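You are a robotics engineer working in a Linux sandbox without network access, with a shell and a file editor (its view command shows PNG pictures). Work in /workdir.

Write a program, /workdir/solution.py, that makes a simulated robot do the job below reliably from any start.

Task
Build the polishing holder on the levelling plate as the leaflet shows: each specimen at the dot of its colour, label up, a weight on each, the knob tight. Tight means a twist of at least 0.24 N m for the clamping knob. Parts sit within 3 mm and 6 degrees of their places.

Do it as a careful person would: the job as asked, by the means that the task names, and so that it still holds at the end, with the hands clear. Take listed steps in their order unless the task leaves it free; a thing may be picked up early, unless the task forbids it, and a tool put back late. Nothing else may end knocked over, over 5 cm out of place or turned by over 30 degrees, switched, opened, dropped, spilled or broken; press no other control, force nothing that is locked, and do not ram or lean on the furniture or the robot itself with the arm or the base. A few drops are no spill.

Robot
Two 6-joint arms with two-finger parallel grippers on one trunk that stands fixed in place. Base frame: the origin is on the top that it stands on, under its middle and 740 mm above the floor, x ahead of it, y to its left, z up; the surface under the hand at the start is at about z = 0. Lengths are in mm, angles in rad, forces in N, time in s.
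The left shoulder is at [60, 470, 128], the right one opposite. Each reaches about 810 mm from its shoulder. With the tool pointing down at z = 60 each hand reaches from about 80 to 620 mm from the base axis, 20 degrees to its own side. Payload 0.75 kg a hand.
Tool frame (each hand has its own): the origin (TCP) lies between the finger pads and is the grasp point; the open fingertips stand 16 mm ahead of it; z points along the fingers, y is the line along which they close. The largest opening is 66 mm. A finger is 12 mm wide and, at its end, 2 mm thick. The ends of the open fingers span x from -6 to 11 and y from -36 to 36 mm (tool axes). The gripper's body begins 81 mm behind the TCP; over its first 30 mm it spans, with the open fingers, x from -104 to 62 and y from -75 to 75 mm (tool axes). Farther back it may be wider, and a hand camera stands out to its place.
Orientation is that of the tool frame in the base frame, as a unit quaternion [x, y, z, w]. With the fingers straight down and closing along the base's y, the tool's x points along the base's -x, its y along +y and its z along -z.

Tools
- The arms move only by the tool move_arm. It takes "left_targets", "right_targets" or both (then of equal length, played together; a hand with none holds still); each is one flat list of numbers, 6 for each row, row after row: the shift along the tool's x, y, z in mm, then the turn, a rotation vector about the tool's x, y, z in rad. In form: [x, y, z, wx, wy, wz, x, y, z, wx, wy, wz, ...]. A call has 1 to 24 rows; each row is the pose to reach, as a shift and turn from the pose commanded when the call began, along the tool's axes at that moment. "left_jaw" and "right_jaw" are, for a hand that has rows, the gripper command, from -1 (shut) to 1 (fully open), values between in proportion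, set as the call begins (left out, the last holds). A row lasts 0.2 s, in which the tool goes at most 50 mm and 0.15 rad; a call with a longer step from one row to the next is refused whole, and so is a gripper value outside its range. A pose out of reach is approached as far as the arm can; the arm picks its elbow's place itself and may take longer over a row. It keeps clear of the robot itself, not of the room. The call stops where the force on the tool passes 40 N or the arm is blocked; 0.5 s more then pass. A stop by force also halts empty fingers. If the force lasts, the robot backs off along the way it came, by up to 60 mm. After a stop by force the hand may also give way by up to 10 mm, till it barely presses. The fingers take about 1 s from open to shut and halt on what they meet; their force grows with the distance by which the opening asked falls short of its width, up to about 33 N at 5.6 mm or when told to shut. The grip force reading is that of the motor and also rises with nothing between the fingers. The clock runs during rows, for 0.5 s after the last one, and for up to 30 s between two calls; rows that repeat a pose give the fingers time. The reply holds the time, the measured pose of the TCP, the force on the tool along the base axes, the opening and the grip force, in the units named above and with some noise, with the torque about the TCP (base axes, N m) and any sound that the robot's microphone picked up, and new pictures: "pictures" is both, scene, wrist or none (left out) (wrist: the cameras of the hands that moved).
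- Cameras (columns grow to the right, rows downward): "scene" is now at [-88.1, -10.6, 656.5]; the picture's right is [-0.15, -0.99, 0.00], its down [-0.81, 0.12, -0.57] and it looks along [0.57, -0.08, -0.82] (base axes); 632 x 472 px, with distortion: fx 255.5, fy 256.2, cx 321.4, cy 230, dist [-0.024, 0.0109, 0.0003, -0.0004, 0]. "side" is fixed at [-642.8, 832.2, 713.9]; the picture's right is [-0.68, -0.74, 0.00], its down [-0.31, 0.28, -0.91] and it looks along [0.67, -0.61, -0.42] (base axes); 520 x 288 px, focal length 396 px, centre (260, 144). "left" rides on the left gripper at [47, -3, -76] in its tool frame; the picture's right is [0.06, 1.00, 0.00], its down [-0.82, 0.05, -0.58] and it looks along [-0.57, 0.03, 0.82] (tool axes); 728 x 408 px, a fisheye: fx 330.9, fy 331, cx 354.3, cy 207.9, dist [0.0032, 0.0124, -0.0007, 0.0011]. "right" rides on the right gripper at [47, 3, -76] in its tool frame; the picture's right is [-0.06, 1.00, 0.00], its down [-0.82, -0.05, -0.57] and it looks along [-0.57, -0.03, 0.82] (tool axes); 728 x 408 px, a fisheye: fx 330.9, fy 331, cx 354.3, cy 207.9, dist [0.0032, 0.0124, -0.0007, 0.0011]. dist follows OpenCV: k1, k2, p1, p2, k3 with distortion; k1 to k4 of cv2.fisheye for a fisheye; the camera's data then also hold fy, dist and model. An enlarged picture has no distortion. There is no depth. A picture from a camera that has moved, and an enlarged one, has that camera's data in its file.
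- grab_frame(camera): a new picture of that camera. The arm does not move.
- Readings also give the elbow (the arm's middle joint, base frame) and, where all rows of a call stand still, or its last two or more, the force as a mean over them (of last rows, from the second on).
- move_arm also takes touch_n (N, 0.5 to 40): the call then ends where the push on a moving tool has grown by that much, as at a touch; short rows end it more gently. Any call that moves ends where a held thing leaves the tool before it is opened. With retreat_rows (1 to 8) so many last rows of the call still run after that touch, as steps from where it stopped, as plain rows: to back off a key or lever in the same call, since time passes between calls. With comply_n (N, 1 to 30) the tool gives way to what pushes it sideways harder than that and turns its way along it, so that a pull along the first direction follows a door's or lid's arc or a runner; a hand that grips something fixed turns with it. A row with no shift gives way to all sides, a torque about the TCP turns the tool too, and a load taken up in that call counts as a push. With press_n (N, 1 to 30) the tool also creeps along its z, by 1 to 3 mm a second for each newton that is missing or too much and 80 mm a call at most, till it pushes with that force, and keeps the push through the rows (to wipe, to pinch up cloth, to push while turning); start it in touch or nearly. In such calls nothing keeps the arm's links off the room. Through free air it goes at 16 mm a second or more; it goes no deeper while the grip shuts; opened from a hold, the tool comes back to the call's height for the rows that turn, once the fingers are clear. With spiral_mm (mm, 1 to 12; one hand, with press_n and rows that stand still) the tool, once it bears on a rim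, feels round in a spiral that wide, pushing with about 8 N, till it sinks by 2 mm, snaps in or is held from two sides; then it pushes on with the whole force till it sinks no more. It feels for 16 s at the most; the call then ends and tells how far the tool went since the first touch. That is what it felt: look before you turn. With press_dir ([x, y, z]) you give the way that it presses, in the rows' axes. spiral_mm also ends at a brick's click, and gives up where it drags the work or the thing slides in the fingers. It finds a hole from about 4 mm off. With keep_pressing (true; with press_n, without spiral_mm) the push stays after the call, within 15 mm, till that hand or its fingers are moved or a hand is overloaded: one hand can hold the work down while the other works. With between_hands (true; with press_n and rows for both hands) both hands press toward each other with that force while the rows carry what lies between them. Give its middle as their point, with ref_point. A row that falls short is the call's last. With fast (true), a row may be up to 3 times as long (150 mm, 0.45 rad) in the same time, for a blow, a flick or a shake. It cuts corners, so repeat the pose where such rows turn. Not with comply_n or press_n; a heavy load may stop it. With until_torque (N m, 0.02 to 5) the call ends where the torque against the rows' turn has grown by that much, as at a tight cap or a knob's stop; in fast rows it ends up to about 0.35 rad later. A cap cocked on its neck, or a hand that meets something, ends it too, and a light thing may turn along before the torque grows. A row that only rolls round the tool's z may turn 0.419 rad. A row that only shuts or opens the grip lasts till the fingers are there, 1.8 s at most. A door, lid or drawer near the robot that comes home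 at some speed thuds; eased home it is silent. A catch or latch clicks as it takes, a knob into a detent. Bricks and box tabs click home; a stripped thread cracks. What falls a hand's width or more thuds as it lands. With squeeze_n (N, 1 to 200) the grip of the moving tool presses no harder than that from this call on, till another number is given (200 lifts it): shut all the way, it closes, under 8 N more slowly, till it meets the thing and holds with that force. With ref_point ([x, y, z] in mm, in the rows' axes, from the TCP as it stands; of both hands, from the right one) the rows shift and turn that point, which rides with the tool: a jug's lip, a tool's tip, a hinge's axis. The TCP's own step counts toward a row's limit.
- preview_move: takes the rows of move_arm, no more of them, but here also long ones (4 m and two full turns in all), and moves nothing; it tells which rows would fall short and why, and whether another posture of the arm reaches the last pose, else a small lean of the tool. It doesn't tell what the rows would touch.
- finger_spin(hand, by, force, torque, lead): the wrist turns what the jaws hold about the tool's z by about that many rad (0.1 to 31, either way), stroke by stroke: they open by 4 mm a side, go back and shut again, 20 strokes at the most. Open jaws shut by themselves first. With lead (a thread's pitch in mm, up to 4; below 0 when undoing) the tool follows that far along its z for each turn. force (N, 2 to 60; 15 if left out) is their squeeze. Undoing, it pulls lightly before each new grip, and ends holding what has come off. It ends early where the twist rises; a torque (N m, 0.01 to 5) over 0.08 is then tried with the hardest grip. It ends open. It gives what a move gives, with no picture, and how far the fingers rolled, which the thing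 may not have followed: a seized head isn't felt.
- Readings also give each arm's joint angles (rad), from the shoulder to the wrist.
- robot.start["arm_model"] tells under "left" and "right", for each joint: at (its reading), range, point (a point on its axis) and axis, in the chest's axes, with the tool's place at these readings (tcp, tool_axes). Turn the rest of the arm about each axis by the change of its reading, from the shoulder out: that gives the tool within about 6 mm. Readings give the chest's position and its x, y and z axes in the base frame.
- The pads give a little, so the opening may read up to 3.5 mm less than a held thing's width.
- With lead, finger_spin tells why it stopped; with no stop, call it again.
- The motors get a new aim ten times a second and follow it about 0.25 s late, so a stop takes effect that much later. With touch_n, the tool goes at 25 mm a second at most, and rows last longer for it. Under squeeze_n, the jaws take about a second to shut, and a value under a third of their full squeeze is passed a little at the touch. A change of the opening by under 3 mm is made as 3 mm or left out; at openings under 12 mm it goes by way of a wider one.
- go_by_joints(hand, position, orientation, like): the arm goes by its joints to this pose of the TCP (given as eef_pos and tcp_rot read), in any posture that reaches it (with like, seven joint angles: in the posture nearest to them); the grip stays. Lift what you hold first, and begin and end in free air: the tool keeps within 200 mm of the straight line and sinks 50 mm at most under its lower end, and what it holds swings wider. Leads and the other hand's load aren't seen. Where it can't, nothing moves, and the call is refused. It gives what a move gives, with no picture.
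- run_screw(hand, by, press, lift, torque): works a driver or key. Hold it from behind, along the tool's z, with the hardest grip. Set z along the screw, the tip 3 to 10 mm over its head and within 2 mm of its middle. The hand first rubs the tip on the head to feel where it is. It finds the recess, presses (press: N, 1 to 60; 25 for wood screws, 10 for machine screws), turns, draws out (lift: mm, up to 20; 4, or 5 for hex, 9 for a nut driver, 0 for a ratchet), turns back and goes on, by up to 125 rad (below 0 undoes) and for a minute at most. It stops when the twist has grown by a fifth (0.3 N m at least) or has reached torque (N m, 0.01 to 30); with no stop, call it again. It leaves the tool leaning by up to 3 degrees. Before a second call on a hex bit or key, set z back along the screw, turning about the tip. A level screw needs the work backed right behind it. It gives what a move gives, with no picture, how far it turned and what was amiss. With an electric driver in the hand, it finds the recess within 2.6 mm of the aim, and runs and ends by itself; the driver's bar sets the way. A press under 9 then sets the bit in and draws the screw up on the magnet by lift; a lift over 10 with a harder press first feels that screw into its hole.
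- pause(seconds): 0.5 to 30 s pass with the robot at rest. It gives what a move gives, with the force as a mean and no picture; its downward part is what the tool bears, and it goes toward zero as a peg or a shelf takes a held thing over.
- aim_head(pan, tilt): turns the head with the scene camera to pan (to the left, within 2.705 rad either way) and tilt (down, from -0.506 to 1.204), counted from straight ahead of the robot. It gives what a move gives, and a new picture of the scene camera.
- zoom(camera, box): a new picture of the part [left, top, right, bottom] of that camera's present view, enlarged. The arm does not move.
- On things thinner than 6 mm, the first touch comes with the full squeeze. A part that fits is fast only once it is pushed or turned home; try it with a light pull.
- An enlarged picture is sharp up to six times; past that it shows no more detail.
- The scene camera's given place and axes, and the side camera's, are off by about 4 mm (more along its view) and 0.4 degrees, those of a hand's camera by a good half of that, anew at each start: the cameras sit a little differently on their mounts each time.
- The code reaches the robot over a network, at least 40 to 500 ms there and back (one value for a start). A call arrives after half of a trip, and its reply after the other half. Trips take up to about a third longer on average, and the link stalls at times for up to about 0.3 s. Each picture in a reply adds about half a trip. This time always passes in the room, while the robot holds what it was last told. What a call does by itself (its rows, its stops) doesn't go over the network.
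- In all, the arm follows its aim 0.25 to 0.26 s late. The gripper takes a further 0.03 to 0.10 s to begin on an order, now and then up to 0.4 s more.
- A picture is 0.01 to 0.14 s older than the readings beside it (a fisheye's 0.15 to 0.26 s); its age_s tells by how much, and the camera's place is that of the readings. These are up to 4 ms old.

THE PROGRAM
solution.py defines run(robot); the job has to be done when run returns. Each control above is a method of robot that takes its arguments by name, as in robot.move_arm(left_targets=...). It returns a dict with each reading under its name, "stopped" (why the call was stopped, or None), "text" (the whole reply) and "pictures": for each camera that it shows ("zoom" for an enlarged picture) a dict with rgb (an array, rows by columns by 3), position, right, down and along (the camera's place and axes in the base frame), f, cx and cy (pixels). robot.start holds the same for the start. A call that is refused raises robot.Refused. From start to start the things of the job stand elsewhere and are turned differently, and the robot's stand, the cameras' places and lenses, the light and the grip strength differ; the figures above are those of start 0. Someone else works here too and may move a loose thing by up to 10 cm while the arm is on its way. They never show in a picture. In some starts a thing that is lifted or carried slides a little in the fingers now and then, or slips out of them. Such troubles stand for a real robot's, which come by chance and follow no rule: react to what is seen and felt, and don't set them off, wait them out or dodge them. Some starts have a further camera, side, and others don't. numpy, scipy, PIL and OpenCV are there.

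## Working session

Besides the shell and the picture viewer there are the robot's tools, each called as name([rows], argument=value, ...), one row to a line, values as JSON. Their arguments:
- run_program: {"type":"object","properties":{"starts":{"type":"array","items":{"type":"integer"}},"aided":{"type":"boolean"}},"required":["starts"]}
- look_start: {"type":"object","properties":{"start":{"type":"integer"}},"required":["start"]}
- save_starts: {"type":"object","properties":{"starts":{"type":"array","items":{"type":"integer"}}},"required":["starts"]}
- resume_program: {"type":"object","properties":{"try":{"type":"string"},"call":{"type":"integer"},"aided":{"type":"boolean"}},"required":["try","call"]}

Start 0 reads:
clock: 0.0
left_eef_pos: [395.5, 471.3, 203.7]
left_tcp_rot: [0.0, 1.0, 0.0, -0.006]
left_wrist_force: [-0.2, -0.4, 0.4]
left_torque: [-0.02, 0.01, 0.0]
left_width: 66.0
left_grip_force: 0.0
left_joint angles: [-0.003, -0.066, 0.0, 1.731, 0.0, 1.489, -0.005]
left_elbow: [99.1, 469.9, 430.9]
right_eef_pos: [341.1, -386.5, 317.4]
right_tcp_rot: [-0.001, 1.0, -0.002, -0.006]
right_wrist_force: [-0.4, 0.3, 0.2]
right_torque: [-0.01, 0.0, -0.01]
right_width: 66.0
right_grip_force: 0.0
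right_joint angles: [0.288, -0.171, 0.0, 1.459, 0.0, 1.866, 0.286]
right_elbow: [68.0, -467.9, 434.1]
chest position: [-0.2, 0.2, 128.0]
chest axes: [[1.0, 0.0004, 0.0], [-0.0004, 1.0, 0.0], [0.0, 0.0, 1.0]]
head pan, tilt: [-0.147, 0.962]
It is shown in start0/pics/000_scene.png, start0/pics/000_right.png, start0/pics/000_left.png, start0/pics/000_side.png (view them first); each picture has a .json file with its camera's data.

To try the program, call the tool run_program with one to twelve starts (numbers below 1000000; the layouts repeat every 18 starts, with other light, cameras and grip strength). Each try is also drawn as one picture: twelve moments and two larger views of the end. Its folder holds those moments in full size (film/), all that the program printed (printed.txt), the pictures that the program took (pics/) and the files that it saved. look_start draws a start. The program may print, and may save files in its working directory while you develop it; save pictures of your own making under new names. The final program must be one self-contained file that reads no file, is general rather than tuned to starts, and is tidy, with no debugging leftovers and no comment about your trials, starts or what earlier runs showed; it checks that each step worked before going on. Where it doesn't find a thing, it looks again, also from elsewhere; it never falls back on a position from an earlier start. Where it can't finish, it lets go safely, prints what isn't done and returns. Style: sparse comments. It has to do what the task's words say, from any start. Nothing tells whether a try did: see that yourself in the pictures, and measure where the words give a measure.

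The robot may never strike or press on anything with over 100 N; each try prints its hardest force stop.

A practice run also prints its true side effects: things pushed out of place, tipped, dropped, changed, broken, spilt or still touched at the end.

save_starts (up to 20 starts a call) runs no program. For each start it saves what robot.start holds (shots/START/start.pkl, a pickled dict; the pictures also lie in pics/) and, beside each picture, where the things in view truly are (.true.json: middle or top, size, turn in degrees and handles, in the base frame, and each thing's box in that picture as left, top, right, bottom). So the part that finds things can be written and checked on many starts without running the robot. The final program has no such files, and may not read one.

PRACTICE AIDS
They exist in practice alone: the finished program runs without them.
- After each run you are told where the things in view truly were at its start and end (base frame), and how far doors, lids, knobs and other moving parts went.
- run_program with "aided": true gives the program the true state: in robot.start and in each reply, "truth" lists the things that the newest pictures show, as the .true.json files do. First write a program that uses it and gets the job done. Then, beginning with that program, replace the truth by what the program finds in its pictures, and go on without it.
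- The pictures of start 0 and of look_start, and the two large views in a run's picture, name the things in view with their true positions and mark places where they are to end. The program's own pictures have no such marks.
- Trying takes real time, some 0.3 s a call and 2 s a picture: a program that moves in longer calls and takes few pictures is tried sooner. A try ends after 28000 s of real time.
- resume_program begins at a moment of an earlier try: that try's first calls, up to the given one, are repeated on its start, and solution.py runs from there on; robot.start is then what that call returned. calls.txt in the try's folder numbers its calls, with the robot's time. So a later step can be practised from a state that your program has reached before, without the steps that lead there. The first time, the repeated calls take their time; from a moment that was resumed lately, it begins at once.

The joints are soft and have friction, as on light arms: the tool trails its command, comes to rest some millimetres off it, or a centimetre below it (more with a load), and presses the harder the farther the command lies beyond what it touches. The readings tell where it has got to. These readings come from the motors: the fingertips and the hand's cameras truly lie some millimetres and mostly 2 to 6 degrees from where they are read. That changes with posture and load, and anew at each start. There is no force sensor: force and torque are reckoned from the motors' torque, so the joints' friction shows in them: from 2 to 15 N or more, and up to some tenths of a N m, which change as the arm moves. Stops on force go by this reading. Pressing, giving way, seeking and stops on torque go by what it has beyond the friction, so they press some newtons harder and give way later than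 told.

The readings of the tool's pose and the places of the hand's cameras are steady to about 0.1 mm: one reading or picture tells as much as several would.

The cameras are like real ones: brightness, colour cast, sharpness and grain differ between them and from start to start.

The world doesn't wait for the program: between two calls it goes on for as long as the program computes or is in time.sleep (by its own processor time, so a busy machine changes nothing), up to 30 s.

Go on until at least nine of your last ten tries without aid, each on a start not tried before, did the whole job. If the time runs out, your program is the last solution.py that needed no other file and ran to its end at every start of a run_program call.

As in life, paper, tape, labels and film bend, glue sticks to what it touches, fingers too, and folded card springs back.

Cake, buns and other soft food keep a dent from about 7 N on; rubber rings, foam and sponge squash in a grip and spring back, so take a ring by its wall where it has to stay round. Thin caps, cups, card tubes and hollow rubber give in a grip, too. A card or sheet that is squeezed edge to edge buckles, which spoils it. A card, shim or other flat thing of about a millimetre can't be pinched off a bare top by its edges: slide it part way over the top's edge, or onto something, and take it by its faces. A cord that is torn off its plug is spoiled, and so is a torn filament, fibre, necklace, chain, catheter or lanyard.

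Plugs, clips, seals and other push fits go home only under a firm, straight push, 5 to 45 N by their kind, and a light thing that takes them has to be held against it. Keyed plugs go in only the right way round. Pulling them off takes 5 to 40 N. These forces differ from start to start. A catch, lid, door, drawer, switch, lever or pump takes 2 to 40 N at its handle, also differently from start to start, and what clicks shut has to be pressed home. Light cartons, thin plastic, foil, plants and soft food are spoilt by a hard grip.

```bash
cd /workdir; ls -laR . | head -50; nproc; free -g; python3 -c "import cv2, numpy, scipy; print(cv2.__version__, numpy.__version__, scipy.__version__)"
```

```text
.:
total 16
drwxr-xr-x  4 agent agent 4096 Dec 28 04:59 .
drwxr-xr-x 22 root  root  4096 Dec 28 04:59 ..
drwxr-xr-x  2 agent agent 4096 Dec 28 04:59 pics
drwxr-xr-x  3 agent agent 4096 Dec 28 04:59 start0

./pics:
total 8
drwxr-xr-x 2 agent agent 4096 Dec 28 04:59 .
drwxr-xr-x 4 agent agent 4096 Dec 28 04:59 ..

./start0:
total 12
drwxr-xr-x 3 agent agent 4096 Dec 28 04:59 .
drwxr-xr-x 4 agent agent 4096 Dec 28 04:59 ..
drwxr-xr-x 2 agent agent 4096 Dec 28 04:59 pics

./start0/pics:
total 1424
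drwxr-xr-x 2 agent agent   4096 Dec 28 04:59 .
drwxr-xr-x 3 agent agent   4096 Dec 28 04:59 ..
-rw-r--r-- 1 agent agent    270 Jan  1  1970 000_left.json
-rw-r--r-- 1 agent agent 301845 Jan  1  1970 000_left.png
-rw-r--r-- 1 agent agent    274 Jan  1  1970 000_right.json
-rw-r--r-- 1 agent agent 354001 Jan  1  1970 000_right.png
-rw-r--r-- 1 agent agent    274 Jan  1  1970 000_scene.json
-rw-r--r-- 1 agent agent 498171 Jan  1  1970 000_scene.png
-rw-r--r-- 1 agent agent    195 Jan  1  1970 000_side.json
-rw-r--r-- 1 agent agent 271301 Jan  1  1970 000_side.png
2
               total        used        free      shared  buff/cache   available
Mem:               3           0           3           0           0           3
Swap:              0           0           0
4.12.0 2.3.5 1.16.1
```

View /workdir/start0/pics/000_scene.png

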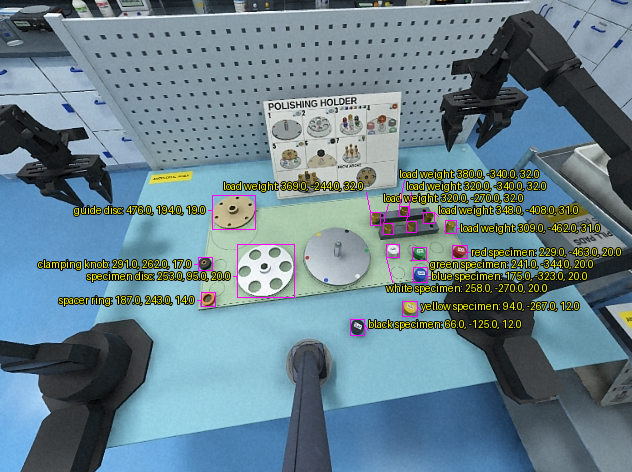

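View /workdir/start0/pics/000_right.png

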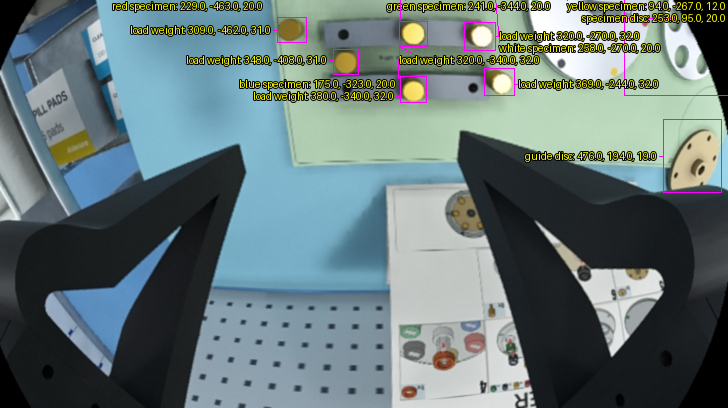

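View /workdir/start0/pics/000_left.png

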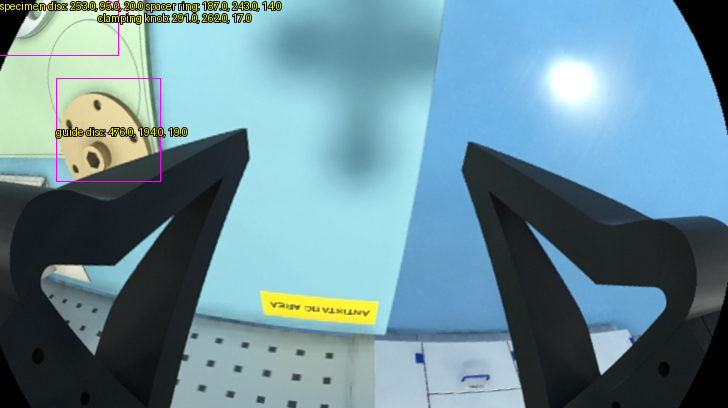

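View /workdir/start0/pics/000_side.png

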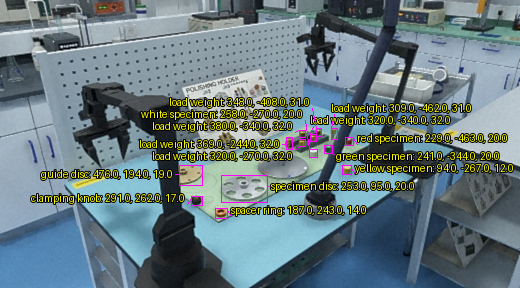

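save_starts(starts=[0,1,2,3,4,5,6,7,8,9,10,11,12,13,14,15,16,17])

```text
shots/0: start.pkl, pics/000_scene.true.json, pics/000_right.true.json, pics/000_left.true.json, pics/000_side.true.json
shots/1: start.pkl, pics/000_scene.true.json, pics/000_right.true.json, pics/000_left.true.json, pics/000_side.true.json
shots/2: start.pkl, pics/000_scene.true.json, pics/000_right.true.json, pics/000_left.true.json, pics/000_side.true.json
shots/3: start.pkl, pics/000_scene.true.json, pics/000_right.true.json, pics/000_left.true.json, pics/000_side.true.json
shots/4: start.pkl, pics/000_scene.true.json, pics/000_right.true.json, pics/000_left.true.json, pics/000_side.true.json
shots/5: start.pkl, pics/000_scene.true.json, pics/000_right.true.json, pics/000_left.true.json, pics/000_side.true.json
shots/6: start.pkl, pics/000_scene.true.json, pics/000_right.true.json, pics/000_left.true.json, pics/000_side.true.json
shots/7: start.pkl, pics/000_scene.true.json, pics/000_right.true.json, pics/000_left.true.json, pics/000_side.true.json
shots/8: start.pkl, pics/000_scene.true.json, pics/000_right.true.json, pics/000_left.true.json, pics/000_side.true.json
shots/9: start.pkl, pics/000_scene.true.json, pics/000_right.true.json, pics/000_left.true.json, pics/000_side.true.json
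shots/10: start.pkl, pics/000_scene.true.json, pics/000_right.true.json, pics/000_left.true.json, pics/000_side.true.json
shots/11: start.pkl, pics/000_scene.true.json, pics/000_right.true.json, pics/000_left.true.json, pics/000_side.true.json
shots/12: start.pkl, pics/000_scene.true.json, pics/000_right.true.json, pics/000_left.true.json, pics/000_side.true.json
shots/13: start.pkl, pics/000_scene.true.json, pics/000_right.true.json, pics/000_left.true.json, pics/000_side.true.json
shots/14: start.pkl, pics/000_scene.true.json, pics/000_right.true.json, pics/000_left.true.json, pics/000_side.true.json
shots/15: start.pkl, pics/000_scene.true.json, pics/000_right.true.json, pics/000_left.true.json, pics/000_side.true.json
shots/16: start.pkl, pics/000_scene.true.json, pics/000_right.true.json, pics/000_left.true.json, pics/000_side.true.json
shots/17: start.pkl, pics/000_scene.true.json, pics/000_right.true.json, pics/000_left.true.json, pics/000_side.true.json
```

```bash
cd /workdir; cat start0/pics/*.json; cat > solution.py <<'E'
import numpy as np, pickle
from PIL import Image
def run(robot):
    s = robot.start
    print({k:v for k,v in s.items() if k!='pictures'})
    r = robot.zoom(camera='scene', box=[255,85,415,205])
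    print({k:v for k,v in r.items() if k!='pictures'})
    print({c:{k:(v if k!='rgb' else v.shape) for k,v in p.items()} for c,p in r['pictures'].items()})
    r = robot.zoom(camera='scene', box=[260,95,340,155])
    r = robot.zoom(camera='scene', box=[325,90,405,150])
    r = robot.zoom(camera='scene', box=[265,140,345,200])
    r = robot.zoom(camera='scene', box=[325,135,405,195])
    r = robot.zoom(camera='scene', box=[290,215,390,295])
    r = robot.zoom(camera='scene', box=[190,235,300,315])
    r = robot.zoom(camera='scene', box=[360,195,470,290])
    r = robot.zoom(camera='scene', box=[190,185,270,245])
E
```

```text
{"position": [349.2, 468.5, 281.0], "right": [-0.0595, 0.9983, 0.0018], "down": [0.8234, 0.0481, 0.5653], "along": [0.5643, 0.0351, -0.8248], "f": 330.9, "cx": 354.3, "cy": 207.9, "fy": 331.0, "dist": [0.0032, 0.0124, -0.0007, 0.0011], "model": "fisheye", "age_s": 0.16}{"position": [294.3, -383.5, 394.0], "right": [0.0579, 0.9983, -0.0031], "down": [0.8242, -0.0461, 0.5644], "along": [0.5634, -0.0353, -0.8255], "f": 330.9, "cx": 354.3, "cy": 207.9, "fy": 331.0, "dist": [0.0032, 0.0124, -0.0007, 0.0011], "model": "fisheye", "age_s": 0.193}{"position": [-88.1, -10.6, 656.5], "right": [-0.1452, -0.9894, 0.0], "down": [-0.8111, 0.1191, -0.5726], "along": [0.5665, -0.0832, -0.8198], "f": 255.5, "cx": 321.4, "cy": 230.0, "fy": 256.2, "dist": [-0.024, 0.0109, 0.0003, -0.0004, 0], "model": "radial", "age_s": 0.073}{"position": [-642.8, 832.2, 713.9], "right": [-0.6751, -0.7377, 0.0], "down": [-0.3088, 0.2826, -0.9082], "along": [0.67, -0.6131, -0.4186], "f": 395.6, "cx": 260.0, "cy": 144.0, "age_s": 0.086}
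```

run_program(starts=[0], aided=true)

```text
start 0: the program ran to its end; ended at 1 s after 9 calls; force stops 0; side effects: none; picture: runs/002_start0/film.png
truly, at the start (base frame, mm): specimen disc middle [253.0, 95.0, 20.0], turned -90.0 degrees; guide disc middle [476.0, 194.0, 19.0], turned -10.0 degrees; spacer ring middle [187.0, 243.0, 14.0], turned 102.0 degrees; green specimen middle [241.0, -344.0, 20.0], turned -94.0 degrees; load weight middle [320.0, -270.0, 32.0], turned -90.0 degrees; black specimen middle [66.0, -125.0, 12.0], turned -125.0 degrees; load weight middle [320.0, -340.0, 32.0], turned -90.0 degrees; yellow specimen middle [94.0, -267.0, 12.0], turned -125.0 degrees; load weight middle [309.0, -462.0, 31.0], turned -19.0 degrees; red specimen middle [229.0, -463.0, 20.0], turned 69.0 degrees; load weight middle [369.0, -244.0, 32.0], turned 12.0 degrees; blue specimen middle [175.0, -323.0, 20.0], turned -101.0 degrees; load weight middle [380.0, -340.0, 32.0], turned -90.0 degrees; white specimen middle [258.0, -270.0, 20.0], turned -90.0 degrees; load weight middle [348.0, -408.0, 31.0], turned -169.0 degrees; clamping knob middle [291.0, 262.0, 17.0], turned 83.0 degrees
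truly, at the end (base frame, mm): specimen disc middle [253.0, 95.0, 20.0], turned -90.0 degrees; guide disc middle [476.0, 194.0, 19.0], turned -10.0 degrees; spacer ring middle [187.0, 243.0, 14.0], turned 102.0 degrees; green specimen middle [241.0, -344.0, 20.0], turned -94.0 degrees; load weight middle [320.0, -270.0, 32.0], turned -90.0 degrees; black specimen middle [66.0, -125.0, 12.0], turned -125.0 degrees; load weight middle [320.0, -340.0, 32.0], turned -90.0 degrees; yellow specimen middle [94.0, -267.0, 12.0], turned -125.0 degrees; load weight middle [309.0, -462.0, 31.0], turned -19.0 degrees; red specimen middle [229.0, -463.0, 20.0], turned 69.0 degrees; load weight middle [369.0, -244.0, 32.0], turned 12.0 degrees; blue specimen middle [175.0, -323.0, 20.0], turned -101.0 degrees; load weight middle [380.0, -340.0, 32.0], turned -90.0 degrees; white specimen middle [258.0, -270.0, 20.0], turned -90.0 degrees; load weight middle [348.0, -408.0, 31.0], turned -169.0 degrees; clamping knob middle [291.0, 262.0, 17.0], turned 83.0 degrees
 'truth': [{'name': 'specimen disc', 'centre': [253.0, 95.0, 20.0], 'size': [156.0, 156.0, 24.0], 'yaw': -90.0, 'tilt': 0, 'foot_top_z': [8.0, 32.0]}, {'name': 'guide disc', 'centre': [476.0, 194.0, 19.0], 'size': [136.0, 136.0, 22.0], 'yaw': -10.0, 'tilt': 0, 'foot_top_z': [8.0, 30.0]}, {'name': 'spacer ring', 'centre': [187.0, 243.0, 14.0], 'size': [34.0, 32.0, 12.0], 'yaw': 102.0, 'tilt': 0, 'foot_top_z': [8.0, 20.0]}, {'name': 'green specimen', 'centre': [241.0, -344.0, 20.0], 'size': [32.0, 32.0, 24.0], 'yaw': -94.0, 'tilt': 0, 'foot_top_z': [8.0, 32.0]}, {'name': 'load weight', 'centre': [320.0, -270.0, 32.0], 'size': [24.0, 24.0, 46.0], 'yaw': -90.0, 'tilt': 0, 'foot_top_z': [9.0, 55.0]}, {'name': 'black specimen',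 'centre': [66.0, -125.0, 12.0], 'size': [32.0, 32.0, 24.0], 'yaw': -125.0, 'tilt': 0, 'foot_top_z': [0.0, 24.0]}, {'name': 'load weight', 'centre': [320.0, -340.0, 32.0], 'size': [24.0, 24.0, 46.0], 'yaw': -90.0, 'tilt': 0, 'foot_top_z': [9.0, 55.0]}, {'name': 'yellow specimen', 'centre': [94.0, -267.0, 12.0], 'size': [32.0, 32.0, 24.0], 'yaw': -125.0, 'tilt': 0, 'foot_top_z': [0.0, 24.0]}, {'name': 'load weight', 'centre': [309.0, -462.0, 31.0], 'size': [24.0, 24.0, 46.0], 'yaw': -19.0, 'tilt': 0, 'foot_top_z': [8.0, 54.0]}, {'name': 'red specimen', 'centre': [229.0, -463.0, 20.0], 'size': [32.0, 32.0, 24.0], 'yaw': 69.0, 'tilt': 0, 'foot_top_z': [8.0, 32.0]}, {'name': 'load weight', 'centre': [369.0, -244.0, 32.0], 'size': [24.0, 24.0, 46.0], 'yaw': 12.0, 'tilt': 1, 'foot_top_z': [9.0, 55.0]}, {'name': 'blue specimen', 'centre': [175.0, -323.0, 20.0], 'size': [32.0, 32.0, 24.0], 'yaw': -101.0, 'tilt': 0, 'foot_top_z': [8.0, 32.0]}, {'name': 'load weight', 'centre': [380.0, -340.0, 32.0], 'size': [24.0, 24.0, 46.0], 'yaw': -90.0, 'tilt': 0, 'foot_top_z': [9.0, 55.0]}, {'name': 'white specimen', 'centre': [258.0, -270.0, 20.0], 'size': [32.0, 32.0, 24.0], 'yaw': -90.0, 'tilt': 0, 'foot_top_z': [8.0, 32.0]}, {'name': 'load weight', 'centre': [348.0, -408.0, 31.0], 'size': [24.0, 24.0, 46.0], 'yaw': -169.0, 'tilt': 0, 'foot_top_z': [8.0, 54.0]}, {'name': 'clamping knob', 'centre': [291.0, 262.0, 17.0], 'size': [34.0, 32.0, 18.0], 'yaw': 83.0, 'tilt': 0, 'foot_top_z': [8.0, 26.0]}]}
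{'zoom': {'position': array([-88.1, -10.6, 656.5]), 'right': array([-0.1456, -0.9893,  0.    ]), 'down': array([-0.8111,  0.1194, -0.5726]), 'along': array([ 0.5665, -0.0834, -0.8198]), 'f': 996.6, 'cx': 261.9, 'cy': 569.7, 'age_s': 0.096, 'rgb': (472, 632, 3)}}
```

```bash
cd /workdir; ls -R runs | head -60; cat runs/002_start0/calls.txt; head -c 5000 runs/002_start0/printed.txt; cat shots/0/pics/000_scene.true.json | head -c 1500
```

```text
runs:
002_start0

runs/002_start0:
calls.txt
film
film.png
pics
printed.txt
solution.py

runs/002_start0/film:
00_0s.png
01_0s.png
02_0s.png
03_0s.png
04_0s.png
05_0s.png
06_1s.png
07_1s.png
08_1s.png
09_1s.png
10_1s.png
11_1s.png

runs/002_start0/pics:
000_left.json
000_left.png
000_right.json
000_right.png
000_scene.json
000_scene.png
000_side.json
000_side.png
001_zoom.json
001_zoom.png
002_zoom.json
002_zoom.png
003_zoom.json
003_zoom.png
004_zoom.json
004_zoom.png
005_zoom.json
005_zoom.png
006_zoom.json
006_zoom.png
007_zoom.json
007_zoom.png
008_zoom.json
008_zoom.png
009_zoom.json
009_zoom.png
1 0.1 s zoom
2 0.2 s zoom
3 0.4 s zoom
4 0.6 s zoom
5 0.7 s zoom
6 0.9 s zoom
7 1.1 s zoom
8 1.2 s zoom
9 1.4 s zoom
{'stopped': None, 'text': 'clock: 0.0\nleft_eef_pos: [395.5, 471.3, 203.7]\nleft_tcp_rot: [0.0, 1.0, 0.0, -0.006]\nleft_wrist_force: [-0.2, -0.4, 0.4]\nleft_torque: [-0.02, 0.01, 0.0]\nleft_width: 66.0\nleft_grip_force: 0.0\nleft_joint angles: [-0.003, -0.066, 0.0, 1.731, 0.0, 1.489, -0.005]\nleft_elbow: [99.1, 469.9, 430.9]\nright_eef_pos: [341.1, -386.5, 317.4]\nright_tcp_rot: [-0.001, 1.0, -0.002, -0.006]\nright_wrist_force: [-0.4, 0.3, 0.2]\nright_torque: [-0.01, 0.0, -0.01]\nright_width: 66.0\nright_grip_force: 0.0\nright_joint angles: [0.288, -0.171, 0.0, 1.459, 0.0, 1.866, 0.286]\nright_elbow: [68.0, -467.9, 434.1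]\nchest position: [-0.2, 0.2, 128.0]\nchest axes: [[1.0, 0.0004, 0.0], [-0.0004, 1.0, 0.0], [0.0, 0.0, 1.0]]\nhead pan, tilt: [-0.147, 0.962]', 'clock': 0.0, 'left_eef_pos': [395.5, 471.3, 203.7], 'left_tcp_rot': [0.0, 1.0, 0.0, -0.006], 'left_wrist_force': [-0.2, -0.4, 0.4], 'left_torque': [-0.02, 0.01, 0.0], 'left_width': 66.0, 'left_grip_force': 0.0, 'left_joint angles': [-0.003, -0.066, 0.0, 1.731, 0.0, 1.489, -0.005], 'left_elbow': [99.1, 469.9, 430.9], 'right_eef_pos': [341.1, -386.5, 317.4], 'right_tcp_rot': [-0.001, 1.0, -0.002, -0.006], 'right_wrist_force': [-0.4, 0.3, 0.2], 'right_torque': [-0.01, 0.0, -0.01], 'right_width': 66.0, 'right_grip_force': 0.0, 'right_joint angles': [0.288, -0.171, 0.0, 1.459, 0.0, 1.866, 0.286], 'right_elbow': [68.0, -467.9, 434.1], 'chest position': [-0.2, 0.2, 128.0], 'chest axes': [[1.0, 0.0004, 0.0], [-0.0004, 1.0, 0.0], [0.0, 0.0, 1.0]], 'head pan, tilt': [-0.147, 0.962], 'truth': [{'name': 'specimen disc', 'centre': [253.0, 95.0, 20.0], 'size': [156.0, 156.0, 24.0], 'yaw': -90.0, 'tilt': 0, 'foot_top_z': [8.0, 32.0]}, {'name': 'guide disc', 'centre': [476.0, 194.0, 19.0], 'size': [136.0, 136.0, 22.0], 'yaw': -10.0, 'tilt': 0, 'foot_top_z': [8.0, 30.0]}, {'name': 'spacer ring', 'centre': [187.0, 243.0, 14.0], 'size': [34.0, 32.0, 12.0], 'yaw': 102.0, 'tilt': 0, 'foot_top_z': [8.0, 20.0]}, {'name': 'green specimen', 'centre': [241.0, -344.0, 20.0], 'size': [32.0, 32.0, 24.0], 'yaw': -94.0, 'tilt': 0, 'foot_top_z': [8.0, 32.0]}, {'name': 'load weight', 'centre': [320.0, -270.0, 32.0], 'size': [24.0, 24.0, 46.0], 'yaw': -90.0, 'tilt': 0, 'foot_top_z': [9.0, 55.0]}, {'name': 'black specimen', 'centre': [66.0, -125.0, 12.0], 'size': [32.0, 32.0, 24.0], 'yaw': -125.0, 'tilt': 0, 'foot_top_z': [0.0, 24.0]}, {'name': 'load weight', 'centre':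 [320.0, -340.0, 32.0], 'size': [24.0, 24.0, 46.0], 'yaw': -90.0, 'tilt': 0, 'foot_top_z': [9.0, 55.0]}, {'name': 'yellow specimen', 'centre': [94.0, -267.0, 12.0], 'size': [32.0, 32.0, 24.0], 'yaw': -125.0, 'tilt': 0, 'foot_top_z': [0.0, 24.0]}, {'name': 'load weight', 'centre': [309.0, -462.0, 31.0], 'size': [24.0, 24.0, 46.0], 'yaw': -19.0, 'tilt': 0, 'foot_top_z': [8.0, 54.0]}, {'name': 'red specimen', 'centre': [229.0, -463.0, 20.0], 'size': [32.0, 32.0, 24.0], 'yaw': 69.0, 'tilt': 0, 'foot_top_z': [8.0, 32.0]}, {'name': 'load weight', 'centre': [369.0, -244.0, 32.0], 'size': [24.0, 24.0, 46.0], 'yaw': 12.0, 'tilt': 1, 'foot_top_z': [9.0, 55.0]}, {'name': 'blue specimen', 'centre': [175.0, -323.0, 20.0], 'size': [32.0, 32.0, 24.0], 'yaw': -101.0, 'tilt': 0, 'foot_top_z': [8.0, 32.0]}, {'name': 'load weight', 'centre': [380.0, -340.0, 32.0], 'size': [24.0, 24.0, 46.0], 'yaw': -90.0, 'tilt': 0, 'foot_top_z': [9.0, 55.0]}, {'name': 'white specimen', 'centre': [258.0, -270.0, 20.0], 'size': [32.0, 32.0, 24.0], 'yaw': -90.0, 'tilt': 0, 'foot_top_z': [8.0, 32.0]}, {'name': 'load weight', 'centre': [348.0, -408.0, 31.0], 'size': [24.0, 24.0, 46.0], 'yaw': -169.0, 'tilt': 0, 'foot_top_z': [8.0, 54.0]}, {'name': 'clamping knob', 'centre': [291.0, 262.0, 17.0], 'size': [34.0, 32.0, 18.0], 'yaw': 83.0, 'tilt': 0, 'foot_top_z': [8.0, 26.0]}], 'arm_model': {'left': {'at': [-0.00349, -0.06702, 0.0, 1.73137, 0.0, 1.48964, -0.00541], 'range': [[-3.05433, 3.05433], [-1.81514, 1.22173], [0.0, 0.0], [0.03491, 3.10669], [-3.05433, 3.05433], [-1.8326, 2.19911], [-3.05433, 3.05433]], 'point': [[60.0, 470.0, -48.0], [60.0, 470.0, 0.0], [60.0, 470.0, 0.0], [99.3, 470.1, 303.3], [298.5, 470.8, 284.7], [398.0, 471.2, 275.3], [396.7, 471.2, 170.6]], 'axis': [[0.0, 0.0, -1.0], [-0.0036, 1.0, 0.0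], [0.0, 0.0, 0.0], [-0.0036, 1.0, 0.0], [-0.9956, -0.0035, 0.0934], [-0.0036, 1.0, -0.0001], [0.0123, 0.0001, 0.9999]], 'slides': [False, False, False, False, False, False, False], 'tcp': [395.6, 471.2, 75.6], 'tool_axes': [[-0.9999, 0.0011, 0.0115], [0.0011, 1.0, -0.0001], [-0.0115, -0.0001, -0.9999]]}, 'right': {'at': [0.28868, -0.17034, 0.0, 1.45944, 0.0007, 1.86646, 0.28711], 'range': [[-3.05433, 3.05433], [-1.81514, 1.22173], [0.0, 0.0], [0.03491, 3.10669], [-3.05433, 3.05433], [-1.8326, 2.19911], [-3.05433, 3.05433]], 'point': [[60.0, -470.0, -48.0], [60.0, -470.0, 0.0], [60.0, -470.0, 0.0], [67.5, -467.8, 305.8], [251.7, -413.1, 361.4], [343.8, -385.8, 389.2], [342.3, -386.1, 284.5]], 'axis': [[0.0, 0.0, 1.0], [-0.2846, 0.9586, 0.0], [0.0, 0.0{"time_s": 0.0, "things": [{"name": "specimen disc", "centre": [253.0, 95.0, 20.0], "size": [156.0, 156.0, 24.0], "yaw": -90.0, "tilt": 0, "foot_top_z": [8.0, 32.0], "box": [237, 244, 294, 297]}, {"name": "guide disc", "centre": [476.0, 194.0, 19.0], "size": [136.0, 136.0, 22.0], "yaw": -10.0, "tilt": 0, "foot_top_z": [8.0, 30.0], "box": [212, 195, 255, 229]}, {"name": "spacer ring", "centre": [187.0, 243.0, 14.0], "size": [34.0, 32.0, 12.0], "yaw": 102.0, "tilt": 0, "foot_top_z": [8.0, 20.0], "box": [201, 292, 215, 306]}, {"name": "green specimen", "centre": [241.0, -344.0, 20.0], "size": [32.0, 32.0, 24.0], "yaw": -94.0, "tilt": 0, "foot_top_z": [8.0, 32.0], "box": [412, 247, 426, 260]}, {"name": "load weight", "centre": [320.0, -270.0, 32.0], "size": [24.0, 24.0, 46.0], "yaw": -90.0, "tilt": 0, "foot_top_z": [9.0, 55.0], "box": [383, 223, 393, 234]}, {"name": "black specimen", "centre": [66.0, -125.0, 12.0], "size": [32.0, 32.0, 24.0], "yaw": -125.0, "tilt": 0, "foot_top_z": [0.0, 24.0], "box": [350, 319, 364, 335]}, {"name":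 "load weight", "centre": [320.0, -340.0, 32.0], "size": [24.0, 24.0, 46.0], "yaw": -90.0, "tilt": 0, "foot_top_z": [9.0, 55.0], "box": [406, 221, 416, 232]}, {"name": "yellow specimen", "centre": [94.0, -267.0, 12.0], "size": [32.0, 32.0, 24.0], "yaw": -125.0, "tilt": 0, "foot_top_z": [0.0, 24.0], "box": [402, 301, 417, 316]}, {"name": "load weight", "centre": [309.0, -462.0, 31.0], "size": [24.0, 24.0, 46.0], "yaw": -19.0, "tilt": 0, "foot_top_z": [8
```

View /workdir/runs/002_start0/film.png

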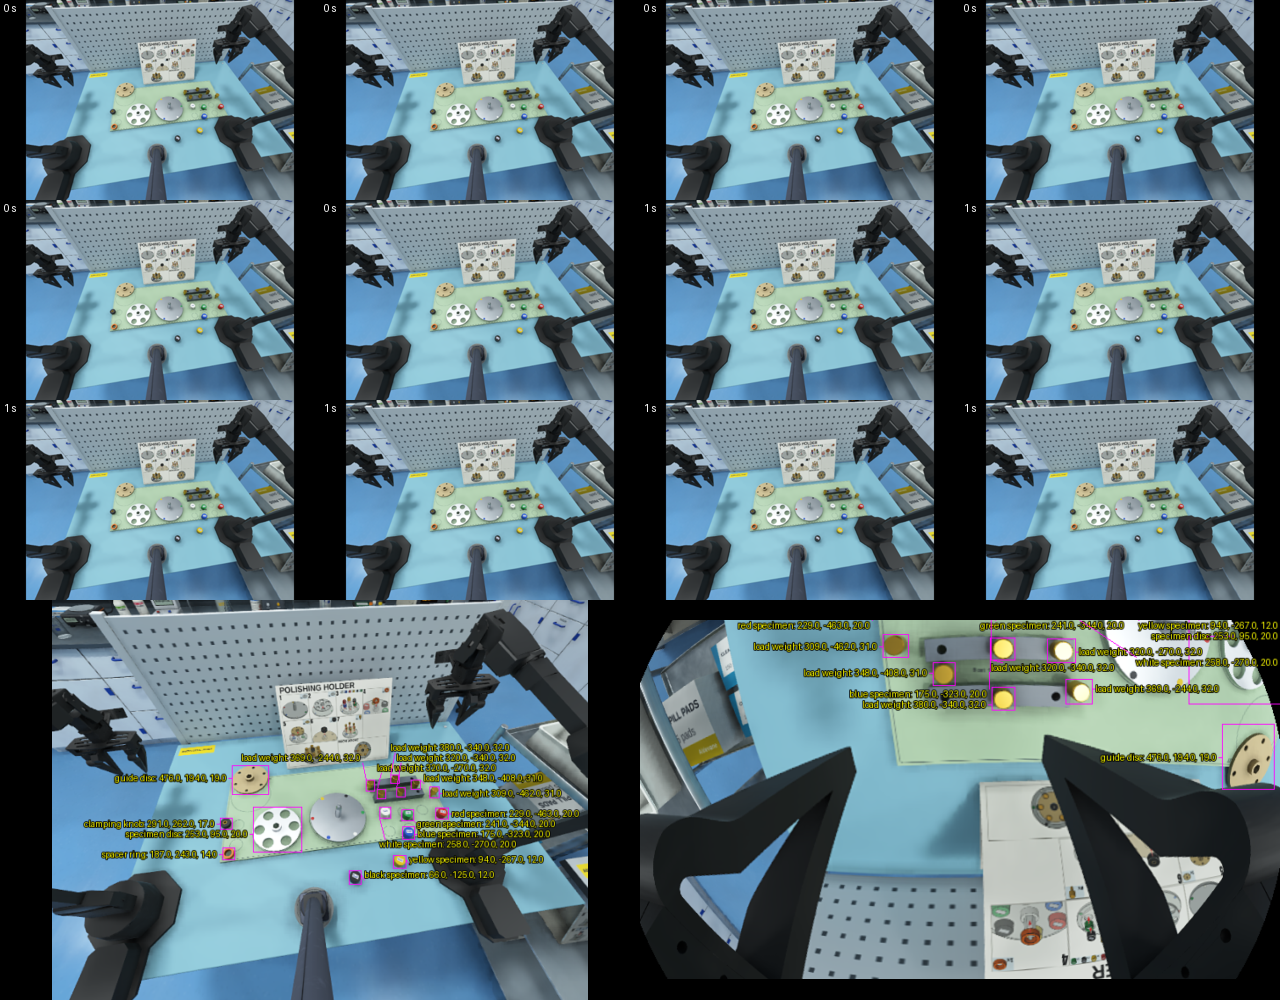

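View /workdir/runs/002_start0/pics/001_zoom.png

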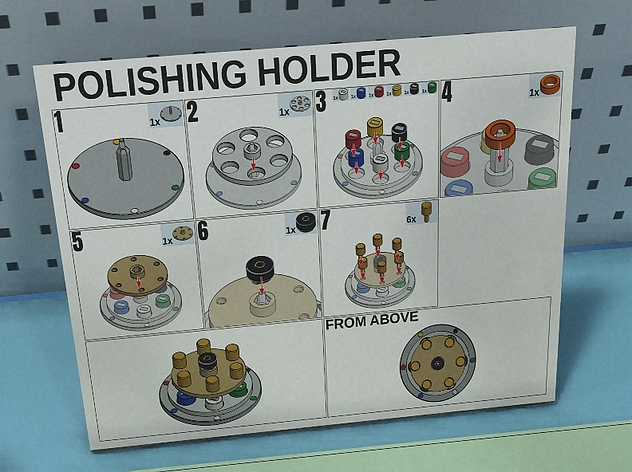

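```bash
cd /workdir; cat > mont.py <<'E'
import sys
from PIL import Image, ImageDraw
def mont(files, out, cols=2, scale=1.0, label=True):
    ims=[Image.open(f).convert('RGB') for f in files]
    ims=[i.resize((int(i.width*scale),int(i.height*scale)), Image.LANCZOS) if scale!=1 else i for i in ims]
    w=max(i.width for i in ims); h=max(i.height for i in ims)
    rows=(len(ims)+cols-1)//cols
    M=Image.new('RGB',(w*cols,h*rows))
    for k,i in enumerate(ims):
        M.paste(i,((k%cols)*w,(k//cols)*h))
        if label: ImageDraw.Draw(M).text(((k%cols)*w+3,(k//cols)*h+3),'/'.join(files[k].split('/')[-3:]).replace('pics/',''),fill=(255,0,255))
    M.save(out)
if __name__=='__main__':
    mont(sys.argv[4:],sys.argv[1],int(sys.argv[2]),float(sys.argv[3]))
E
mkdir -p v; python3 mont.py v/a.png 2 1 runs/002_start0/pics/00[2-5]_zoom.png;  python3 mont.py v/b.png 2 1 runs/002_start0/pics/00[6-9]_zoom.png
```

```text
(no output)
```

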